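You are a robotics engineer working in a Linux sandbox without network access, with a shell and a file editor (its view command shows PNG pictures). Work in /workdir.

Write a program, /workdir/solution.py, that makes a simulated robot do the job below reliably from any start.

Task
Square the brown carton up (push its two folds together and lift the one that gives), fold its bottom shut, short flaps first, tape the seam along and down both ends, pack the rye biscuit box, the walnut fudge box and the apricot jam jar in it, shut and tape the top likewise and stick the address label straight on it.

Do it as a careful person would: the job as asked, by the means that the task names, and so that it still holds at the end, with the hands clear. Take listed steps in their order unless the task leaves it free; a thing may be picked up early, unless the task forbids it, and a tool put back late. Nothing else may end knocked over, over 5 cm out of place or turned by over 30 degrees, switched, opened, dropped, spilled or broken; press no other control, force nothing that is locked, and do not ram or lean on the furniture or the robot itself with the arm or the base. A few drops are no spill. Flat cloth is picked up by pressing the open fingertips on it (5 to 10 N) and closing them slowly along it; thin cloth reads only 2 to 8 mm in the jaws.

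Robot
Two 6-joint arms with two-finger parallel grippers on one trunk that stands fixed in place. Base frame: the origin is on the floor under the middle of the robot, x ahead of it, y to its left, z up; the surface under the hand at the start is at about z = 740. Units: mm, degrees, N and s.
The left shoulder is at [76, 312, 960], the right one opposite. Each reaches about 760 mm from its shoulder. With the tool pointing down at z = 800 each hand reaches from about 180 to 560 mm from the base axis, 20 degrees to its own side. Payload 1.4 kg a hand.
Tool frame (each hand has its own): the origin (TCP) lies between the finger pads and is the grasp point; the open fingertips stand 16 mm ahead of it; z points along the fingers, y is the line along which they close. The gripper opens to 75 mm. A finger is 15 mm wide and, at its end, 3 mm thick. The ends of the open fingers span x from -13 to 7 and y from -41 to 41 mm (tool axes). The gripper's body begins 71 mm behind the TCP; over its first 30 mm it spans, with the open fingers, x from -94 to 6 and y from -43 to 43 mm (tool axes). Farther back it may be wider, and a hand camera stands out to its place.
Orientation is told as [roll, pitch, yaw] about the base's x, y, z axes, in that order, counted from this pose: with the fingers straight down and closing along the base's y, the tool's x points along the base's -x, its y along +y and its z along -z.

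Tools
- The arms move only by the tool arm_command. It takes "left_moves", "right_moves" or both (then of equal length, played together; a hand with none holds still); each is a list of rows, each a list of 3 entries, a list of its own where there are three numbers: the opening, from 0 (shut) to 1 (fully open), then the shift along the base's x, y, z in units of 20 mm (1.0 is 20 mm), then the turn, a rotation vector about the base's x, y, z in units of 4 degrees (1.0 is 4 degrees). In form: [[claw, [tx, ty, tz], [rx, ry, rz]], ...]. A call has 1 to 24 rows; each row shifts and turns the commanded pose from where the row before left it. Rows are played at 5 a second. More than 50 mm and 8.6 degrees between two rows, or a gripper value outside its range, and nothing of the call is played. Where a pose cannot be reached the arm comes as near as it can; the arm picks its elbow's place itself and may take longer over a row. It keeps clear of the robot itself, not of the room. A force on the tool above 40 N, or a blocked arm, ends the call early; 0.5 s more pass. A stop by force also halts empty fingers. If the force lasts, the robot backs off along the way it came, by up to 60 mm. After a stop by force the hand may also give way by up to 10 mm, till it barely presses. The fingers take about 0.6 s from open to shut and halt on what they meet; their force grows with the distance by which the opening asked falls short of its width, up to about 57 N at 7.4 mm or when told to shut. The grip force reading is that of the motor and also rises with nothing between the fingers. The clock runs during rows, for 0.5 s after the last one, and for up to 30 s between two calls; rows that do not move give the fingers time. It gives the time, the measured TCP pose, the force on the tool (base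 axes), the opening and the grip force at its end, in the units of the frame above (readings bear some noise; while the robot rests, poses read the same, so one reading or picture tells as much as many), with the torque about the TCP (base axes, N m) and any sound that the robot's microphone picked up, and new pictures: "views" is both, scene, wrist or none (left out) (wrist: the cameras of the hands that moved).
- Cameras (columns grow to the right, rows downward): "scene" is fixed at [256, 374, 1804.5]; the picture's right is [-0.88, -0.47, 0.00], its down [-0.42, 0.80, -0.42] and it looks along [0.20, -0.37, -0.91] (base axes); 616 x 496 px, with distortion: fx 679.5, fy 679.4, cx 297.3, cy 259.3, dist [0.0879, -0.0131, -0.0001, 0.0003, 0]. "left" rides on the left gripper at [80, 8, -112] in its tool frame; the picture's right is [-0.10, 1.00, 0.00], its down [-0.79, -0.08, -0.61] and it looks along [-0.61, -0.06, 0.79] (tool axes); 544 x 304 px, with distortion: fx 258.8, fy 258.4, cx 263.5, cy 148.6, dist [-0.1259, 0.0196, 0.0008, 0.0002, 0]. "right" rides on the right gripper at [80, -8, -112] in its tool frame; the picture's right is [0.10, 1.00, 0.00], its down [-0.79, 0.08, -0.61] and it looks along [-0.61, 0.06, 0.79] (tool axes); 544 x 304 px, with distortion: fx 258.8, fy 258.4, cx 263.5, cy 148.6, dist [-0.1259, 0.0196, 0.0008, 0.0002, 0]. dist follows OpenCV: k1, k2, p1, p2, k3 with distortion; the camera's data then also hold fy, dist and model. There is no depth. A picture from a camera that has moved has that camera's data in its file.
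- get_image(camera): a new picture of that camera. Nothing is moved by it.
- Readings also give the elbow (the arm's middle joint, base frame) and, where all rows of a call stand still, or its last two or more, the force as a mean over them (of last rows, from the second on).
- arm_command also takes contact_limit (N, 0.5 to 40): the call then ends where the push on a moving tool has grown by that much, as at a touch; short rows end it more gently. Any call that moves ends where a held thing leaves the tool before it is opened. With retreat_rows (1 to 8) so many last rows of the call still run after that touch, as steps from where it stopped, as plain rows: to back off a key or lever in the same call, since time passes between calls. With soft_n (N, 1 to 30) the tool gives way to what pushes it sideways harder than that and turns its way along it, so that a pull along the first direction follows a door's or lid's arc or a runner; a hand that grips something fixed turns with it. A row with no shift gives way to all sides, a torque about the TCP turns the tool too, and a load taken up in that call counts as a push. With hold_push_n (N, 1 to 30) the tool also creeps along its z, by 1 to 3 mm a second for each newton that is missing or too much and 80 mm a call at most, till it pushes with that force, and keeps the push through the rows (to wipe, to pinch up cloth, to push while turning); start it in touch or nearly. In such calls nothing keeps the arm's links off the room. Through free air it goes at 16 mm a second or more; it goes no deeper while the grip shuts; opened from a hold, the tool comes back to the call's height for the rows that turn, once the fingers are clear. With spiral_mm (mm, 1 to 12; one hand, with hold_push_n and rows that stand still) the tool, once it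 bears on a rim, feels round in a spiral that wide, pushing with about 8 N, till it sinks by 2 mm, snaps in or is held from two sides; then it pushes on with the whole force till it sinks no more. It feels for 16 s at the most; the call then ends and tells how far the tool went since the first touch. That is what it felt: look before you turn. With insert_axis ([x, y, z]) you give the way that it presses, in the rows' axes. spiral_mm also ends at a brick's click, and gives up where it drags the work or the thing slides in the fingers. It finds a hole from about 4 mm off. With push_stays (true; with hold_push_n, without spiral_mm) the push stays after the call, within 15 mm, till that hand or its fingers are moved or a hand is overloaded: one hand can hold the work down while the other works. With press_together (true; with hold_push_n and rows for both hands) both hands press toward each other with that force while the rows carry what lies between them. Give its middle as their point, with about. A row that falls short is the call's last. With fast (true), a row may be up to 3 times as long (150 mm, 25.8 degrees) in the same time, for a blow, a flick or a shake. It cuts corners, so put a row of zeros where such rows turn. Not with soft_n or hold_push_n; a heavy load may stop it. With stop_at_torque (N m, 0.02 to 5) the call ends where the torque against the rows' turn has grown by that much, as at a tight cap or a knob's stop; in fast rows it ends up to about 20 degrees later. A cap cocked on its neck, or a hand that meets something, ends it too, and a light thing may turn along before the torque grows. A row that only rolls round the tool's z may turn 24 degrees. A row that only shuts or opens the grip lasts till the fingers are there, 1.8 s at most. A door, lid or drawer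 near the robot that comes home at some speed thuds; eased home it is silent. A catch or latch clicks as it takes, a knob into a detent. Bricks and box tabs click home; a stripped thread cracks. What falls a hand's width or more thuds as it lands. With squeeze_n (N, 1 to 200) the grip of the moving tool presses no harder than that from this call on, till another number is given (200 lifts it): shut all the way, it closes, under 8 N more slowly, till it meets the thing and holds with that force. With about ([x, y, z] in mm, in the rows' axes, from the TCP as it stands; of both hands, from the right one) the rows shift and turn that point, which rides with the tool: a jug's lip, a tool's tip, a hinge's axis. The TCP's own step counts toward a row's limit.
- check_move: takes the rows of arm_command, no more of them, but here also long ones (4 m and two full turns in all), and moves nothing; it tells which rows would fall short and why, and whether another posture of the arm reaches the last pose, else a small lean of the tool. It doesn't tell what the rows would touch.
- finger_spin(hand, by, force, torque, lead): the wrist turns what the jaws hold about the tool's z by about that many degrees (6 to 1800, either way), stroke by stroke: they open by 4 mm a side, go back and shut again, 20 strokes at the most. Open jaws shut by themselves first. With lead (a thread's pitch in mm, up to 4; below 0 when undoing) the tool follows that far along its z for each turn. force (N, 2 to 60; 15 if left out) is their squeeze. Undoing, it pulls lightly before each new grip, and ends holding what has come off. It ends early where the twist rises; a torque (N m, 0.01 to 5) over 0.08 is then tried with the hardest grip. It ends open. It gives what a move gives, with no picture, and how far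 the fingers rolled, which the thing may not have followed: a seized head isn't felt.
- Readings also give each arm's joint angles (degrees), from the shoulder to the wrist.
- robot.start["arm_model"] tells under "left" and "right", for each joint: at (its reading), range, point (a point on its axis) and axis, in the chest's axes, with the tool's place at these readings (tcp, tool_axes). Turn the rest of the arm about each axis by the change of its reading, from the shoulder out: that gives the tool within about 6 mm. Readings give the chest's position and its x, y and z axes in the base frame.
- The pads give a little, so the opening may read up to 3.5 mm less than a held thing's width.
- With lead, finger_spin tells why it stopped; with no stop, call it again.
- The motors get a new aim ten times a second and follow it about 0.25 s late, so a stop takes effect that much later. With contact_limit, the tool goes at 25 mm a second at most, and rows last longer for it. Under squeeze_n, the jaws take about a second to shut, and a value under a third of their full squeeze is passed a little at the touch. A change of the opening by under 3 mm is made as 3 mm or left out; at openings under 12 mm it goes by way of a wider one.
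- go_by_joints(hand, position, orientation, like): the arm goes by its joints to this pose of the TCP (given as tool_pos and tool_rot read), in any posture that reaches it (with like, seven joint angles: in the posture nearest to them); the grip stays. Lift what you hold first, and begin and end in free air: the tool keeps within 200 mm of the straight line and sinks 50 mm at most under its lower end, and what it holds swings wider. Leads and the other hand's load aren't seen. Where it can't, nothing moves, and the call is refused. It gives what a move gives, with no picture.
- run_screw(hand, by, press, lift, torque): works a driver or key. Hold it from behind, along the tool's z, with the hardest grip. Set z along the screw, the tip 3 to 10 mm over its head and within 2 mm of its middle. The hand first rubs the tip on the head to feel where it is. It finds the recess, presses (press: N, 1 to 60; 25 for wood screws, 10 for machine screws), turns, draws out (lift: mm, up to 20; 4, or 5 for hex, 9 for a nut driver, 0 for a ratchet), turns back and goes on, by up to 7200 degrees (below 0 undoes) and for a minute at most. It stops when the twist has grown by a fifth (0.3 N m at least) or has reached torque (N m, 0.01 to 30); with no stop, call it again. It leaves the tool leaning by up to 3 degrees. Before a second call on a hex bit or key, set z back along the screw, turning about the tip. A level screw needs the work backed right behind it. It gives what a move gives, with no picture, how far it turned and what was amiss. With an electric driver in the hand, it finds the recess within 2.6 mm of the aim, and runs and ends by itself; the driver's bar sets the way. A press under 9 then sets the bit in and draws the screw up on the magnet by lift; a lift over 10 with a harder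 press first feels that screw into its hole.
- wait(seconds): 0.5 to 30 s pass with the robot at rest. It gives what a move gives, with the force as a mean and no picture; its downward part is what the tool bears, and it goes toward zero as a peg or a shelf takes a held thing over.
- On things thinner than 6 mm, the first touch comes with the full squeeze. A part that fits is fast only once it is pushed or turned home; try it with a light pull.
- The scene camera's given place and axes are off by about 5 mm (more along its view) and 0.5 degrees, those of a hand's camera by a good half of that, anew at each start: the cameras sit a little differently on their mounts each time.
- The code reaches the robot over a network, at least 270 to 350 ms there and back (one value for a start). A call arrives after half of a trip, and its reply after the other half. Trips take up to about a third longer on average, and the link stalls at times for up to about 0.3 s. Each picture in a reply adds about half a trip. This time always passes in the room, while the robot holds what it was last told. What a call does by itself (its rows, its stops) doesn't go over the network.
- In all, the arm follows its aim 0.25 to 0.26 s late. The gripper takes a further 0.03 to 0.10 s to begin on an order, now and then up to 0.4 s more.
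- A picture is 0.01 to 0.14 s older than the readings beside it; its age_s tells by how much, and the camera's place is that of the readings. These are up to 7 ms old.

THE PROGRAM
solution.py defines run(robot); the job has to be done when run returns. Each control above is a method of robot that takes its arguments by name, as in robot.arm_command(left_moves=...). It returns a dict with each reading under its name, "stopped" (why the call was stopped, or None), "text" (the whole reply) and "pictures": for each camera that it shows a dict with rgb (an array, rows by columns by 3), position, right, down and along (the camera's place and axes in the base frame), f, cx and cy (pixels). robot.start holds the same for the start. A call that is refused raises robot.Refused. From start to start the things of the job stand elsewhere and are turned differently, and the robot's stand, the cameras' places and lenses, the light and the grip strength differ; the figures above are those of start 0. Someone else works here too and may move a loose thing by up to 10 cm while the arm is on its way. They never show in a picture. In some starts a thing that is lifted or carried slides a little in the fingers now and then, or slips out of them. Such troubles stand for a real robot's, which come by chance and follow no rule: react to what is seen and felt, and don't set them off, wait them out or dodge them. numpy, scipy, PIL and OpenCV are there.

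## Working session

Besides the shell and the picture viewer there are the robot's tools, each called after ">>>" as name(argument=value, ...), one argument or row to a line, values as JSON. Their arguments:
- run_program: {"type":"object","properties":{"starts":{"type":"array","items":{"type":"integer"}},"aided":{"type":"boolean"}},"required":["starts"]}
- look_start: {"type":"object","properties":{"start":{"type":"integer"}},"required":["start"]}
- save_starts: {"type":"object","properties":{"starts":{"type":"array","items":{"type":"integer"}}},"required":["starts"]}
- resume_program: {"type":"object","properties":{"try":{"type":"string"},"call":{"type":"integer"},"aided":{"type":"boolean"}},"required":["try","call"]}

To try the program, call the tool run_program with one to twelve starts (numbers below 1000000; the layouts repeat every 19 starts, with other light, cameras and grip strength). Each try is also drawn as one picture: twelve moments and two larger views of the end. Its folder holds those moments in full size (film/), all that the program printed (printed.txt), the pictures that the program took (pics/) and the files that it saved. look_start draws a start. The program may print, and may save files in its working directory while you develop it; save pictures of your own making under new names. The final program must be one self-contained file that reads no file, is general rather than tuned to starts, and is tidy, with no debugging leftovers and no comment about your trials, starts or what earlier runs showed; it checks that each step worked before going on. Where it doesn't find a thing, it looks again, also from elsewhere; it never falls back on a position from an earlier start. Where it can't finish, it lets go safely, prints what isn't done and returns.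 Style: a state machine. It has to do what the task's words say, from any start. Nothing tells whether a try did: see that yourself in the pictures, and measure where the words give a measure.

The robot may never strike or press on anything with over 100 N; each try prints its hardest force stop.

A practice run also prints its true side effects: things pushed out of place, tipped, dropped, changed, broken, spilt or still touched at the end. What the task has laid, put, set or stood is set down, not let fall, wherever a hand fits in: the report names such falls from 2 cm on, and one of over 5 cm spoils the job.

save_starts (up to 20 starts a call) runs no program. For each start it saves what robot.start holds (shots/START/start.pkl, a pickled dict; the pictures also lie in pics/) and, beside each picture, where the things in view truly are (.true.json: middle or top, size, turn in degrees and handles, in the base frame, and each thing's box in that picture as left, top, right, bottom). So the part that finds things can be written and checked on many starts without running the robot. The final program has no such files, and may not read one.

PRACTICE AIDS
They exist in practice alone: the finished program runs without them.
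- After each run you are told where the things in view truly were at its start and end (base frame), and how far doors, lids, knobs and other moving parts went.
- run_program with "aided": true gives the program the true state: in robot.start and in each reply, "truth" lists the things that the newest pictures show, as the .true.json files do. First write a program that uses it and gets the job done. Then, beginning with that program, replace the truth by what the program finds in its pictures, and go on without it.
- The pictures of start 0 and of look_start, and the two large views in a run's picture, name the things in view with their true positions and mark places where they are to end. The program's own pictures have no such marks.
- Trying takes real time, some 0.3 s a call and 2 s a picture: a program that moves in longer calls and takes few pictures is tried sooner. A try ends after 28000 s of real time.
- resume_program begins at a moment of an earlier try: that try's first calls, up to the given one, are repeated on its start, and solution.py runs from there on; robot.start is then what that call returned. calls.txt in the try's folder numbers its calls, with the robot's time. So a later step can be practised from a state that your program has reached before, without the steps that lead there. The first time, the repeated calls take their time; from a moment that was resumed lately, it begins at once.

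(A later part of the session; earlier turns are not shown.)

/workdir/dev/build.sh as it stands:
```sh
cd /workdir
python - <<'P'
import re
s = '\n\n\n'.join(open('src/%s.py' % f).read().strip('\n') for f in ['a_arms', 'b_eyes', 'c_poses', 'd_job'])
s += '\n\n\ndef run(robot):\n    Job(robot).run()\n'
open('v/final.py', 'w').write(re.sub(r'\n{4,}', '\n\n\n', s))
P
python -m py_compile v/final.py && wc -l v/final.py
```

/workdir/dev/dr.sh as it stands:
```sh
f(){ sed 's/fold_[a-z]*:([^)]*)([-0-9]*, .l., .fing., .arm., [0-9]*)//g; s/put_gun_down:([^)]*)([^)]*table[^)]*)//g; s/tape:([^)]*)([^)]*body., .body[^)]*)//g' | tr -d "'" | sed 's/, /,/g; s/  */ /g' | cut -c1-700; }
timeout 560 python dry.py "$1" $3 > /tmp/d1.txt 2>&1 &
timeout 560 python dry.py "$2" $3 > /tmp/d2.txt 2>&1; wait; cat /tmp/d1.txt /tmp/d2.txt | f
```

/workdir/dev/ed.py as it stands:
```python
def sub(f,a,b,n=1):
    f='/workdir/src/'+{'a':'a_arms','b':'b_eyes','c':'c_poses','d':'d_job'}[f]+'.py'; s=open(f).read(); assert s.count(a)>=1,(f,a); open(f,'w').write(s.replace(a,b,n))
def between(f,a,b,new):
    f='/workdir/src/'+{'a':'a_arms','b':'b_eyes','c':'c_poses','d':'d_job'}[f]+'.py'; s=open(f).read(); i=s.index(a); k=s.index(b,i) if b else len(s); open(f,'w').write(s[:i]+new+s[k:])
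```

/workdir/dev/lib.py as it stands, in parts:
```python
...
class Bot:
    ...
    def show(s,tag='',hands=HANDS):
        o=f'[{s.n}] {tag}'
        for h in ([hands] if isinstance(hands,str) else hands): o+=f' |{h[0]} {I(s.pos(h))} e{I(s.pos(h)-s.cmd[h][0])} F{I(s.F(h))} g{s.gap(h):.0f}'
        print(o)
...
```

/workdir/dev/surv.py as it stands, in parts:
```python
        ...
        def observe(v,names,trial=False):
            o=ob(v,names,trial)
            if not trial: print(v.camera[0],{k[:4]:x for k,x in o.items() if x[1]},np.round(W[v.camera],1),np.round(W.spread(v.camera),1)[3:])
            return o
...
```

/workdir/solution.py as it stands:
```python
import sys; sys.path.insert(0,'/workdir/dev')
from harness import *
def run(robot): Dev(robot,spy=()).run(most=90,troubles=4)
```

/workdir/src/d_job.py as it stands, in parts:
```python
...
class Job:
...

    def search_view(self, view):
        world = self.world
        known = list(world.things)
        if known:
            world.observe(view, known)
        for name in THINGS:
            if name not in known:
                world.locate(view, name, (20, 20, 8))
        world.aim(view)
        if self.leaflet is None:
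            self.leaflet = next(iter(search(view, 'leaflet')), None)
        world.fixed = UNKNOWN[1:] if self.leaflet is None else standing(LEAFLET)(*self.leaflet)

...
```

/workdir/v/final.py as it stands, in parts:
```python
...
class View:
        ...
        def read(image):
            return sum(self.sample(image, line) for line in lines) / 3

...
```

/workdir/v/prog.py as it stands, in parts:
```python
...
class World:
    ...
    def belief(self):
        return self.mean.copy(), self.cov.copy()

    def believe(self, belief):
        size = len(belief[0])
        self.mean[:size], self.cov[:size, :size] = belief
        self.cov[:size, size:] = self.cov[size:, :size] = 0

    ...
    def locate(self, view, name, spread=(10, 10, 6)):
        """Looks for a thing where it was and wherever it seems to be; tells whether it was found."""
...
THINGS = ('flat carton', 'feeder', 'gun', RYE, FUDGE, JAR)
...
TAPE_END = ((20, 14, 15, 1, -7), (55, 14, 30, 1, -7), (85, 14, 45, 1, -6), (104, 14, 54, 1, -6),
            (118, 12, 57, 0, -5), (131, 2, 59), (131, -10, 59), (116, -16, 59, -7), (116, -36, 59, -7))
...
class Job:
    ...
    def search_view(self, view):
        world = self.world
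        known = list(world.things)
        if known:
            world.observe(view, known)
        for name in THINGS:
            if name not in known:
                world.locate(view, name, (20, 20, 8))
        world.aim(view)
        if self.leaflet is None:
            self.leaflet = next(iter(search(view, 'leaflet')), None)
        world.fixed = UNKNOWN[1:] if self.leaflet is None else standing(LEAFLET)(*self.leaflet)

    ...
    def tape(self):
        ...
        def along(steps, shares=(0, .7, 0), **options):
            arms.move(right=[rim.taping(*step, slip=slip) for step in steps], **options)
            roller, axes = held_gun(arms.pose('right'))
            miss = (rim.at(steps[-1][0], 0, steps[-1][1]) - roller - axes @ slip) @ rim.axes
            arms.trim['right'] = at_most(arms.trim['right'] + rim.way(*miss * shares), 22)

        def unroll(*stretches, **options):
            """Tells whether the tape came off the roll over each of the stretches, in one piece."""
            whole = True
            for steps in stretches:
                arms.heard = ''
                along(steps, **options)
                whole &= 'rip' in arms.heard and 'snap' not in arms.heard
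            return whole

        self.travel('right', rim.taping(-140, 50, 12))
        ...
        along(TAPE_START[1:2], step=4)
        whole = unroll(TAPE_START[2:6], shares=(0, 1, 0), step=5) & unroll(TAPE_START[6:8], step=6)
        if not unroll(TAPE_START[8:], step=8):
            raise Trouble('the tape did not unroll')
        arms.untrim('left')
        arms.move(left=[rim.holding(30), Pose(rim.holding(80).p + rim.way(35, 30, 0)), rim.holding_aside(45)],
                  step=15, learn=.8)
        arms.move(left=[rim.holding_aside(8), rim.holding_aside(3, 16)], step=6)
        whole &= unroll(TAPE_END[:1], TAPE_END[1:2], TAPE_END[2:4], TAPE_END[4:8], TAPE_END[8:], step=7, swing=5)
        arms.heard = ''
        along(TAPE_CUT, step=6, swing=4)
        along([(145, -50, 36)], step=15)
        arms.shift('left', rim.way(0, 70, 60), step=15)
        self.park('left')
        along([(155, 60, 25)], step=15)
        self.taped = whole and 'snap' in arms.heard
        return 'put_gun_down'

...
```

View /workdir/v/a.png

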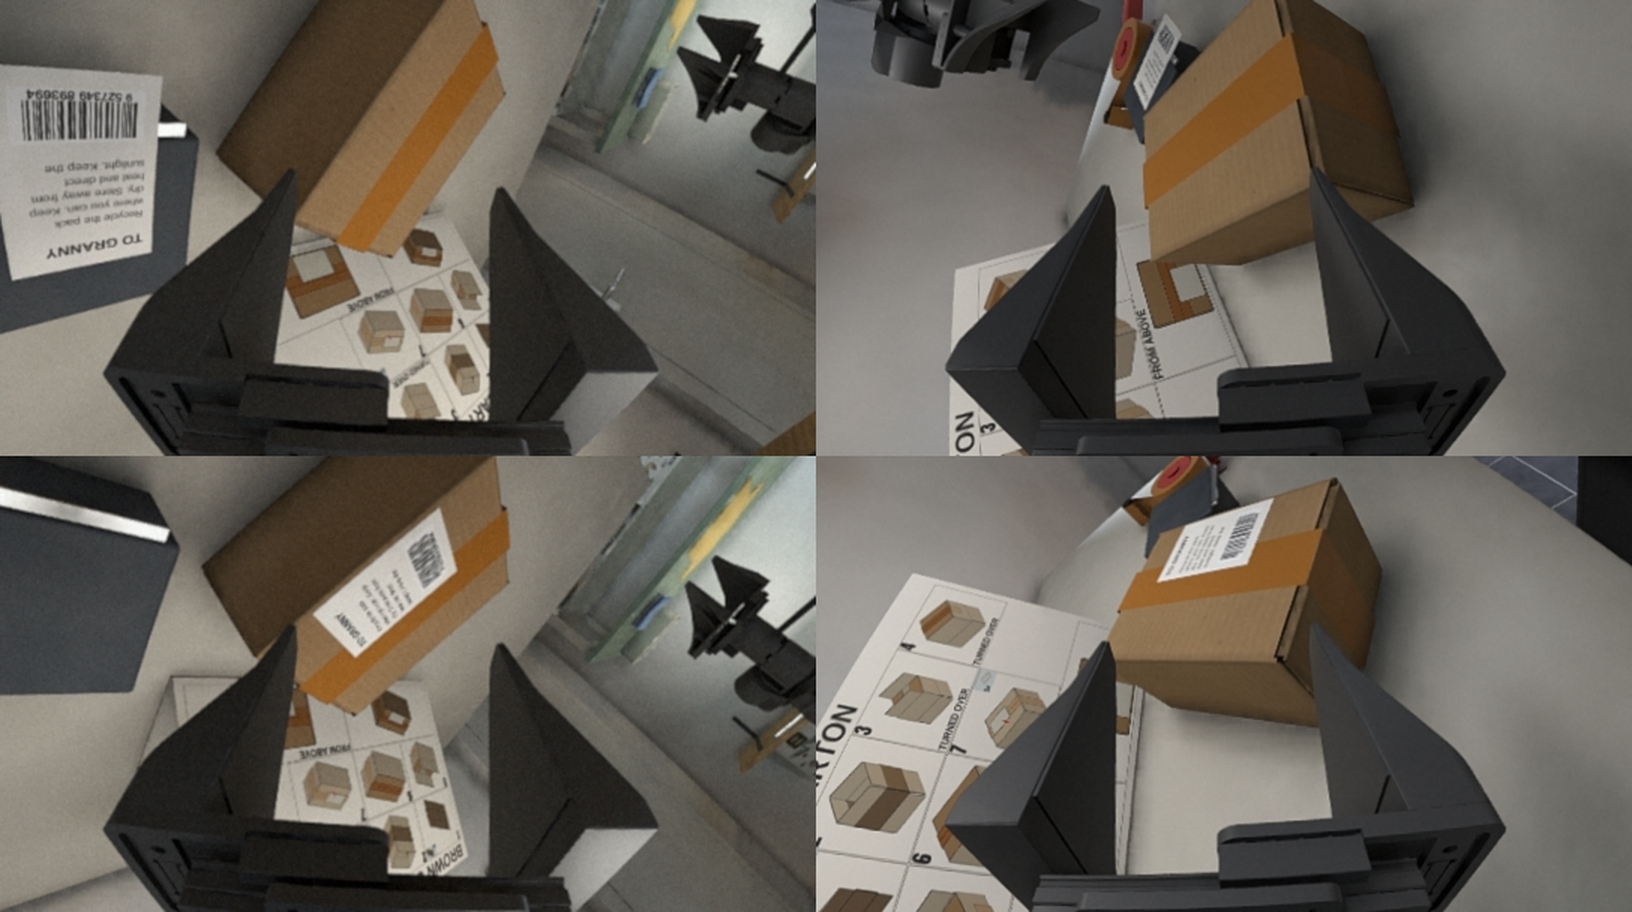

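```bash
cd /workdir/dev && grep -n "heard" ../src/a_arms.py && python - <<'E'
from ed import *
sub('d','''            """Tells whether the tape came off the roll over each of the stretches, in one piece."""
            whole = True
            for steps in stretches:
                arms.heard = ''
                along(steps, **options)
                whole &= 'rip' in arms.heard and 'snap' not in arms.heard
            return whole
''','''            """Tells whether the tape came off the roll over the stretches, in one piece."""
            arms.heard = ''
            for steps in stretches:
                along(steps, **options)
            return 'rip' in arms.heard and 'snap' not in arms.heard
''')
sub('d','''        whole &= unroll(TAPE_END[:1], TAPE_END[1:2], TAPE_END[2:4], TAPE_END[4:8], TAPE_END[8:], step=7, swing=5)
''','''        whole &= unroll(TAPE_END[:1], TAPE_END[1:2], TAPE_END[2:4], step=7, swing=5)
        whole &= unroll(TAPE_END[4:8], TAPE_END[8:], step=7, swing=5)
''')
E
bash build.sh; R=$(cd ../runs; ls -d 141_* 144_* | tr '\n' ' '); echo $R | wc -w; set -- $R; (timeout 400 python surv.py q ${@:1:12} > s0.txt &  timeout 400 python surv.py q ${@:13:12} > s1.txt; wait); cat s0.txt s1.txt
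```

```text
306:        self.heard = ''
348:            self.heard += ' '.join(line for line in text.split('\n') if 'heard' in line)
2624 v/final.py
24
100 | l [-1.1  1.2 -0.  -0.4] | r [ 1.2 -0.2  0.2 -0.8] 8s
101 | l [-0.2 -0.5 -0.   0.6] | r [ 0.1 -0.5  0.1  0.4] 7s
102 | l [0.3 0.6 0.2 0.3] | r [ 0.4  0.4 -0.2 -0.9] 4s
103 | l [-0.1 -0.2  0.2  0.9] | r [ 0.4 -0.7 -0.1  0.8] 4s
104 | l [ 1.2 -1.  -0.5  1.2] | r [-1.5  0.5 -0.3 -0.4] 7s
105 | l [-0.8 -1.  -0.3  1.3] | r [ 0.4 -1.4 -0.1  1.8] 4s
106 | l [ 1.4 -0.2  0.1  0.9] | r [-0.6  0.9 -0.1 -0.6] 4s
107 | l [0.3 0.4 0.6 0.7] | r [ 0.4  0.  -0.2 -0.7] 4s
110 | l [-0.3 -0.3  0.2  0.7] | r [ 0.9 -0.4  0.2  0.3] 4s
113 | l [-0.1 -0.4 -0.1  0.2] | r [-0.2 -0.1 -0.4 -0.1] 4s
114 | l [-0.6 -1.  -0.2 -0.1] | r [-1.  -1.1 -0.9 -1.4] 4s
t99 | l [ 0.7 -1.7 -1.   1.9] | r [-1.  -0.7  0.   0.3] 8s
rms [0.76, 0.77, 0.36, 0.88]
122 | l [-0.   0.1 -0.1  0.7] | r [ 0.2 -0.   0.1  0.3] 4s
125 | l [ 1.4  0.1 -0.1  0.6] | r [-0.6  1.3 -0.3 -0.3] 4s
126 | l [0.5 0.5 0.4 0.3] | r [ 0.2  0.9 -0.2 -0.5] 4s
127 | l [0.  0.5 0.2 0.6] | r [ 0.9  0.3 -0.   0.2] 4s
128 | l [-0.6 -0.5 -0.1  0.4] | r [-1.4 -0.1 -1.  -1.6] 4s
129 | l [-0.  -0.1  0.5  0.5] | r [ 0.1  0.4 -2.1 -0.5] 7s
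130 | l [ 0.1 -0.4  0.1  0.2] | r [ 0.6 -0.2 -0.  -0. ] 4s
131 | l [0.5 0.  0.2 0.7] | r [ 0.6  0.5 -0.1  0. ] 4s
132 | l [-0.3 -0.5  0.2  0.2] | r [ 0.   0.3 -0.2  0.1] 9sTraceback (most recent call last):
  File "/workdir/dev/surv.py", line 41, in <module>
    D=[replay(r,v) for r in sys.argv[2:]]; print('rms',np.round(np.sqrt((np.array(D)**2).mean((0,1))),2).tolist())
       ~~~~~~^^^^^
  File "/workdir/dev/surv.py", line 35, in replay
    t=time.process_time(); J.survey(); o=run[-3:]; D=[]
                           ~~~~~~~~^^
  File "/workdir/v/prog.py", line 1577, in survey
    self.search_view(self.view_from(hand, *vec(1, SIDE[hand], 1) * (eye, aim)))
                     ~~~~~~~~~~~~~~^^^^^^^^^^^^^^^^^^^^^^^^^^^^^^^^^^^^^^^^^^^
  File "/workdir/dev/surv.py", line 27, in <lambda>
    W.shoot=shoot; J.park=lambda *h:None; J.view_from=lambda hand,*a:shoot(hand)
                                                                     ~~~~~^^^^^^
  File "/workdir/dev/surv.py", line 23, in shoot
    p=next(it); assert camera in p,(camera,p); d=pic(p); rd={h:Pose(J.parks[h].p-Z*3,J.parks[h].R,1.) for h in HANDS}
                       ^^^^^^^^^^^
AssertionError: ('right', '/workdir/runs/144_start133/pics/056_left.png')
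```

```bash
cd /workdir/dev && python - <<'E'
from ed import *
sub('d','''        known = list(world.things)
        if known:
            world.observe(view, known)
        for name in THINGS:''','''        known, before = list(world.things), world.belief()
        for _ in range(3 if known else 0):
            found, count = np.sum(list(world.observe(view, known).values()), 0)
            if found >= .3 * count:
                break
            world.believe(before)
        for name in THINGS:''')
E
bash build.sh; timeout 100 python surv.py v 144_start129 | tail -18;  timeout 100 python surv.py v 141_start99 | tail -22
```

```text
2627 v/final.py
s {'apri': (12, 21)} [ 0.1  0.4  3.8 -0.1 -0.1 -0. ] [0.3 0.3 0.5]
l {'flat': (21, 82), 'rye ': (24, 61), 'waln': (32, 38), 'apri': (30, 36)} [ 0.1  0.6 -0.8  1.1 -0.6 -2.7] [0.6 0.8 1. ]
l {'flat': (54, 140), 'rye ': (32, 58), 'waln': (13, 17)} [ 0.6  0.7 -0.5  1.8 -0.3 -1.9] [0.5 0.3 0.8]
l {'flat': (46, 95), 'rye ': (27, 35), 'waln': (60, 66)} [ 0.5  0.6 -0.4  2.  -0.3 -1.8] [0.4 0.3 0.7]
l {'flat': (46, 72), 'rye ': (54, 54), 'waln': (24, 34)} [ 0.4  0.4 -0.1  2.1 -0.4 -1.8] [0.4 0.2 0.6]
l {'flat': (89, 192), 'rye ': (9, 33), 'waln': (9, 9)} [ 0.3  0.4 -0.2  2.  -0.5 -2. ] [0.4 0.2 0.5]
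l {'flat': (28, 86), 'rye ': (12, 23), 'waln': (4, 17), 'apri': (11, 13)} [ 0.3  0.4 -0.1  2.  -0.5 -2.1] [0.3 0.2 0.5]
r {'flat': (16, 85), 'feed': (80, 106)} [ 0.3  0.3 -1.1  0.9 -0.1  0.9] [0.7 0.9 1.1]
r {'flat': (0, 65), 'feed': (10, 117)} [-0.4  0.3 -1.2  0.7 -1.2 -0.3] [0.6 0.4 0.8]
r {'flat': (0, 66), 'feed': (10, 116)} [-0.4  0.3 -1.2  0.7 -1.2 -0.3] [0.6 0.4 0.8]
r {'flat': (18, 58), 'feed': (73, 106)} [ 1.3  0.4 -1.  -0.5  1.8  1.7] [0.5 0.4 0.6]
r {'flat': (14, 20), 'feed': (134, 139)} [ 1.6  0.3 -1.  -0.5  1.8  2.1] [0.4 0.3 0.5]
r {'flat': (20, 36), 'feed': (123, 138)} [ 1.7  0.2 -0.8 -0.7  1.7  2.4] [0.4 0.2 0.5]
r {'gun': (68, 92)} [ 1.7  0.2 -0.8 -0.8  1.7  2.4] [0.4 0.2 0.5]
r {'flat': (34, 90), 'feed': (116, 132), 'gun': (5, 11)} [ 1.7  0.2 -0.8 -0.9  1.7  2.3] [0.4 0.2 0.4]
r {'flat': (64, 140), 'feed': (109, 128), 'gun': (16, 27)} [ 1.7  0.1 -0.8 -1.1  1.7  2.4] [0.3 0.2 0.4]
129 | l [-0.5 -0.1  0.4  1. ] | r [ 1.  -0.6  0.1 -0.2] 7s
rms [0.81, 0.43, 0.32, 0.69]
s {'flat': (160, 249)} [ 0.1  1.2 15.  -0.4 -0.   0. ] [0.4 0.4 0.5]
s {'feed': (115, 137)} [-0.2  0.9 14.8 -0.4 -0.  -0. ] [0.4 0.4 0.5]
s {'rye ': (56, 60)} [-0.2  1.1 15.  -0.4 -0.  -0. ] [0.3 0.3 0.5]
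s {'waln': (38, 43)} [-0.3  1.2 15.2 -0.4 -0.  -0. ] [0.3 0.3 0.5]
s {'apri': (11, 19)} [-0.3  1.3 15.1 -0.4  0.  -0.1] [0.3 0.3 0.5]
l {'flat': (19, 67), 'rye ': (25, 43), 'waln': (20, 51), 'apri': (17, 21)} [ 0.1  0.6 -1.  -1.6  0.5  4. ] [0.6 0.9 1.1]
l {'flat': (61, 142), 'rye ': (39, 60), 'waln': (11, 12), 'apri': (13, 20)} [-0.5  0.5 -1.3 -3.   0.7  2.1] [0.4 0.3 0.6]
l {'flat': (29, 36), 'rye ': (40, 71), 'waln': (17, 36), 'apri': (15, 27)} [-0.4  0.3 -1.2 -3.3  0.6  2.4] [0.3 0.2 0.6]
l {'flat': (56, 74), 'rye ': (36, 49), 'waln': (16, 18), 'apri': (27, 38)} [-0.4  0.2 -0.7 -3.5  0.5  2.6] [0.3 0.2 0.5]
l {'flat': (47, 148), 'rye ': (37, 37), 'waln': (13, 16)} [-0.5  0.2 -0.7 -3.6  0.5  2.4] [0.3 0.2 0.4]
l {'flat': (17, 62), 'rye ': (19, 44), 'waln': (32, 62), 'apri': (15, 29)} [-0.5  0.2 -0.7 -3.7  0.4  2.4] [0.3 0.2 0.4]
r {'flat': (14, 56), 'feed': (107, 114)} [-0.4  0.6 -1.1 -0.7  0.1  2.2] [0.6 0.8 1.1]
r {'flat': (25, 86), 'feed': (98, 143)} [-0.7  0.5 -1.  -0.3 -0.6  1.9] [0.5 0.4 0.6]
r {'flat': (41, 98), 'feed': (132, 152)} [-1.   0.4 -0.9 -0.2 -0.8  1.3] [0.4 0.3 0.5]
r {'flat': (63, 89), 'feed': (153, 158)} [-1.4  0.4 -0.8 -0.1 -1.1  1.1] [0.4 0.2 0.4]
r {'gun': (71, 91)} [-1.4  0.4 -0.8  0.  -1.1  1. ] [0.3 0.2 0.4]
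r {'flat': (52, 99), 'feed': (102, 131)} [-1.6  0.4 -0.8  0.1 -1.2  0.8] [0.3 0.2 0.4]
r {'flat': (27, 79), 'feed': (120, 158), 'gun': (23, 26)} [-1.7  0.4 -0.8  0.  -1.3  0.8] [0.3 0.1 0.3]
t99 | l [ 0.7 -1.7 -1.   1.9] | r [-1.  -0.7  0.   0.3] 7s
rms [0.86, 1.31, 0.71, 1.37]
```

```bash
cd /workdir/dev && python - <<'E'
from ed import *
between('d','''    def search_view(self, view):''','''        for name in THINGS:
            if name not in known''','''    def learn_from(self, view):
        """Refines the belief by the best of a few fits of the known things, unless too few of their edges show."""
        world = self.world
        most, start = .25, world.belief()
        best = start
        for _ in range(5):
            if world.things and most < .5:
                world.believe(start)
                found, count = np.sum(list(world.observe(view, world.things).values()), 0)
                if found > most * count:
                    most, best = found / count, world.belief()
        world.believe(best)

    def search_view(self, view):
        world = self.world
        self.learn_from(view)
''')
sub('d','''            if name not in known:
                world.locate(view, name, (20, 20, 8))''','''            if name not in world.things:
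                world.locate(view, name, (20, 20, 8))''')
E
grep -n -A22 "def learn_from" ../src/d_job.py | tail -9; bash build.sh; R=$(cd ../runs; ls -d 141_* 144_* | grep -v 133 | tr '\n' ' '); set -- $R; (timeout 400 python surv.py q ${@:1:12} > s0.txt &  timeout 400 python surv.py q ${@:13:12} > s1.txt; wait); cat s0.txt s1.txt
```

```text
218-        world = self.world
219-        self.learn_from(view)
220-        for name in THINGS:
221-            if name not in world.things:
222-                world.locate(view, name, (20, 20, 8))
223-        world.aim(view)
224-        if self.leaflet is None:
225-            self.leaflet = next(iter(search(view, 'leaflet')), None)
226-        world.fixed = UNKNOWN[1:] if self.leaflet is None else standing(LEAFLET)(*self.leaflet)
2635 v/final.py
100 | l [-1.1  1.1 -0.  -0.4] | r [ 1.1 -0.2  0.2 -0.8] 10s
101 | l [-0.3 -0.5 -0.   0.6] | r [ 0.4 -0.8  0.1  0.7] 7s
102 | l [0.3 0.6 0.2 0.3] | r [ 0.4  0.4 -0.2 -0.9] 4s
103 | l [-0.1 -0.2  0.2  0.9] | r [ 0.4 -0.7 -0.1  0.8] 5s
104 | l [ 1.2 -1.  -0.5  1.1] | r [-1.5  0.4 -0.3 -0.4] 8s
105 | l [-0.8 -1.  -0.3  1.3] | r [ 0.4 -1.4 -0.1  1.8] 6s
106 | l [ 1.3 -0.2  0.1  0.9] | r [-0.6  0.9 -0.2 -0.6] 5s
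107 | l [0.3 0.4 0.6 0.7] | r [ 0.4  0.  -0.2 -0.7] 6s
110 | l [-0.3 -0.3  0.2  0.7] | r [ 0.9 -0.4  0.2  0.3] 5s
113 | l [-0.1 -0.4 -0.1  0.2] | r [-0.2 -0.1 -0.4 -0.1] 4s
114 | l [-0.6 -1.  -0.2 -0.1] | r [-1.  -1.1 -0.9 -1.4] 4s
t99 | l [ 0.7 -1.7 -1.   1.8] | r [-1.  -0.7  0.   0.3] 8s
rms [0.76, 0.78, 0.36, 0.88]
122 | l [-0.   0.1 -0.1  0.6] | r [ 0.2 -0.1  0.1  0.3] 5s
125 | l [ 1.4  0.1 -0.1  0.6] | r [-0.6  1.3 -0.3 -0.3] 5s
126 | l [0.5 0.5 0.4 0.3] | r [ 0.1  0.9 -0.2 -0.5] 4s
127 | l [0.  0.5 0.2 0.6] | r [ 0.9  0.3 -0.   0.2] 5s
128 | l [-0.5 -0.6 -0.   0.5] | r [-1.4 -0.1 -1.  -1.6] 6s
129 | l [-0.5 -0.1  0.4  1. ] | r [ 1.  -0.6  0.2 -0.1] 9s
130 | l [ 0.  -0.4  0.1  0.2] | r [ 0.6 -0.2 -0.   0. ] 6s
131 | l [0.5 0.  0.2 0.7] | r [ 0.6  0.5 -0.1  0. ] 5s
132 | l [-0.3 -0.5  0.2  0.3] | r [ 0.   0.3 -0.2  0.1] 10s
141 | l [ 0.1 -0.3 -0.1  1.2] | r [ 0.3 -0.3  0.1  0.4] 5s
147 | l [-0.2 -0.6  0.1  0.5] | r [-1.4  0.4 -0.4 -0.3] 6s
rms [0.69, 0.49, 0.3, 0.61]
```

```bash
cd /workdir/dev && timeout 300 bash dr.sh "range(0,19,6)" "range(1,19,6)" 2>&1 | cut -c1-60; cd .. && awk 'length>120' v/final.py | wc -l; cp v/final.py solution.py && cp v/final.py v/sol_145.py && python -c "import ast;ast.parse(open('solution.py').read())"
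```

```text
0 0 [454. 40. 150.] 3422 r(474,175,-97)0 w(352,171,-72)0 pic
6 0 [435. 40. 150.] 3368 r(452,360,74)0 stand_up:(1,r,4,356)
12 0 [448. 32. 150.] 3346 r(523,358,-103)0 (-45,8,-28) r(523
18 0 [429. 55. 150.] 3336 overbend:(15,l,4,193)(-1,r,fing,fe
1 0 [410. 5. 144.] 3511 r(361,370,61)0 a(464,309,-80)0 tape:
7 0 [435. 15. 148.5] 3360 w(305,212,-80)0 r(400,240,-90)0 st
13 0 [435. 22. 150.] 3286 stop:(1,l,4,3240)(42,l,upper,body,
0
```

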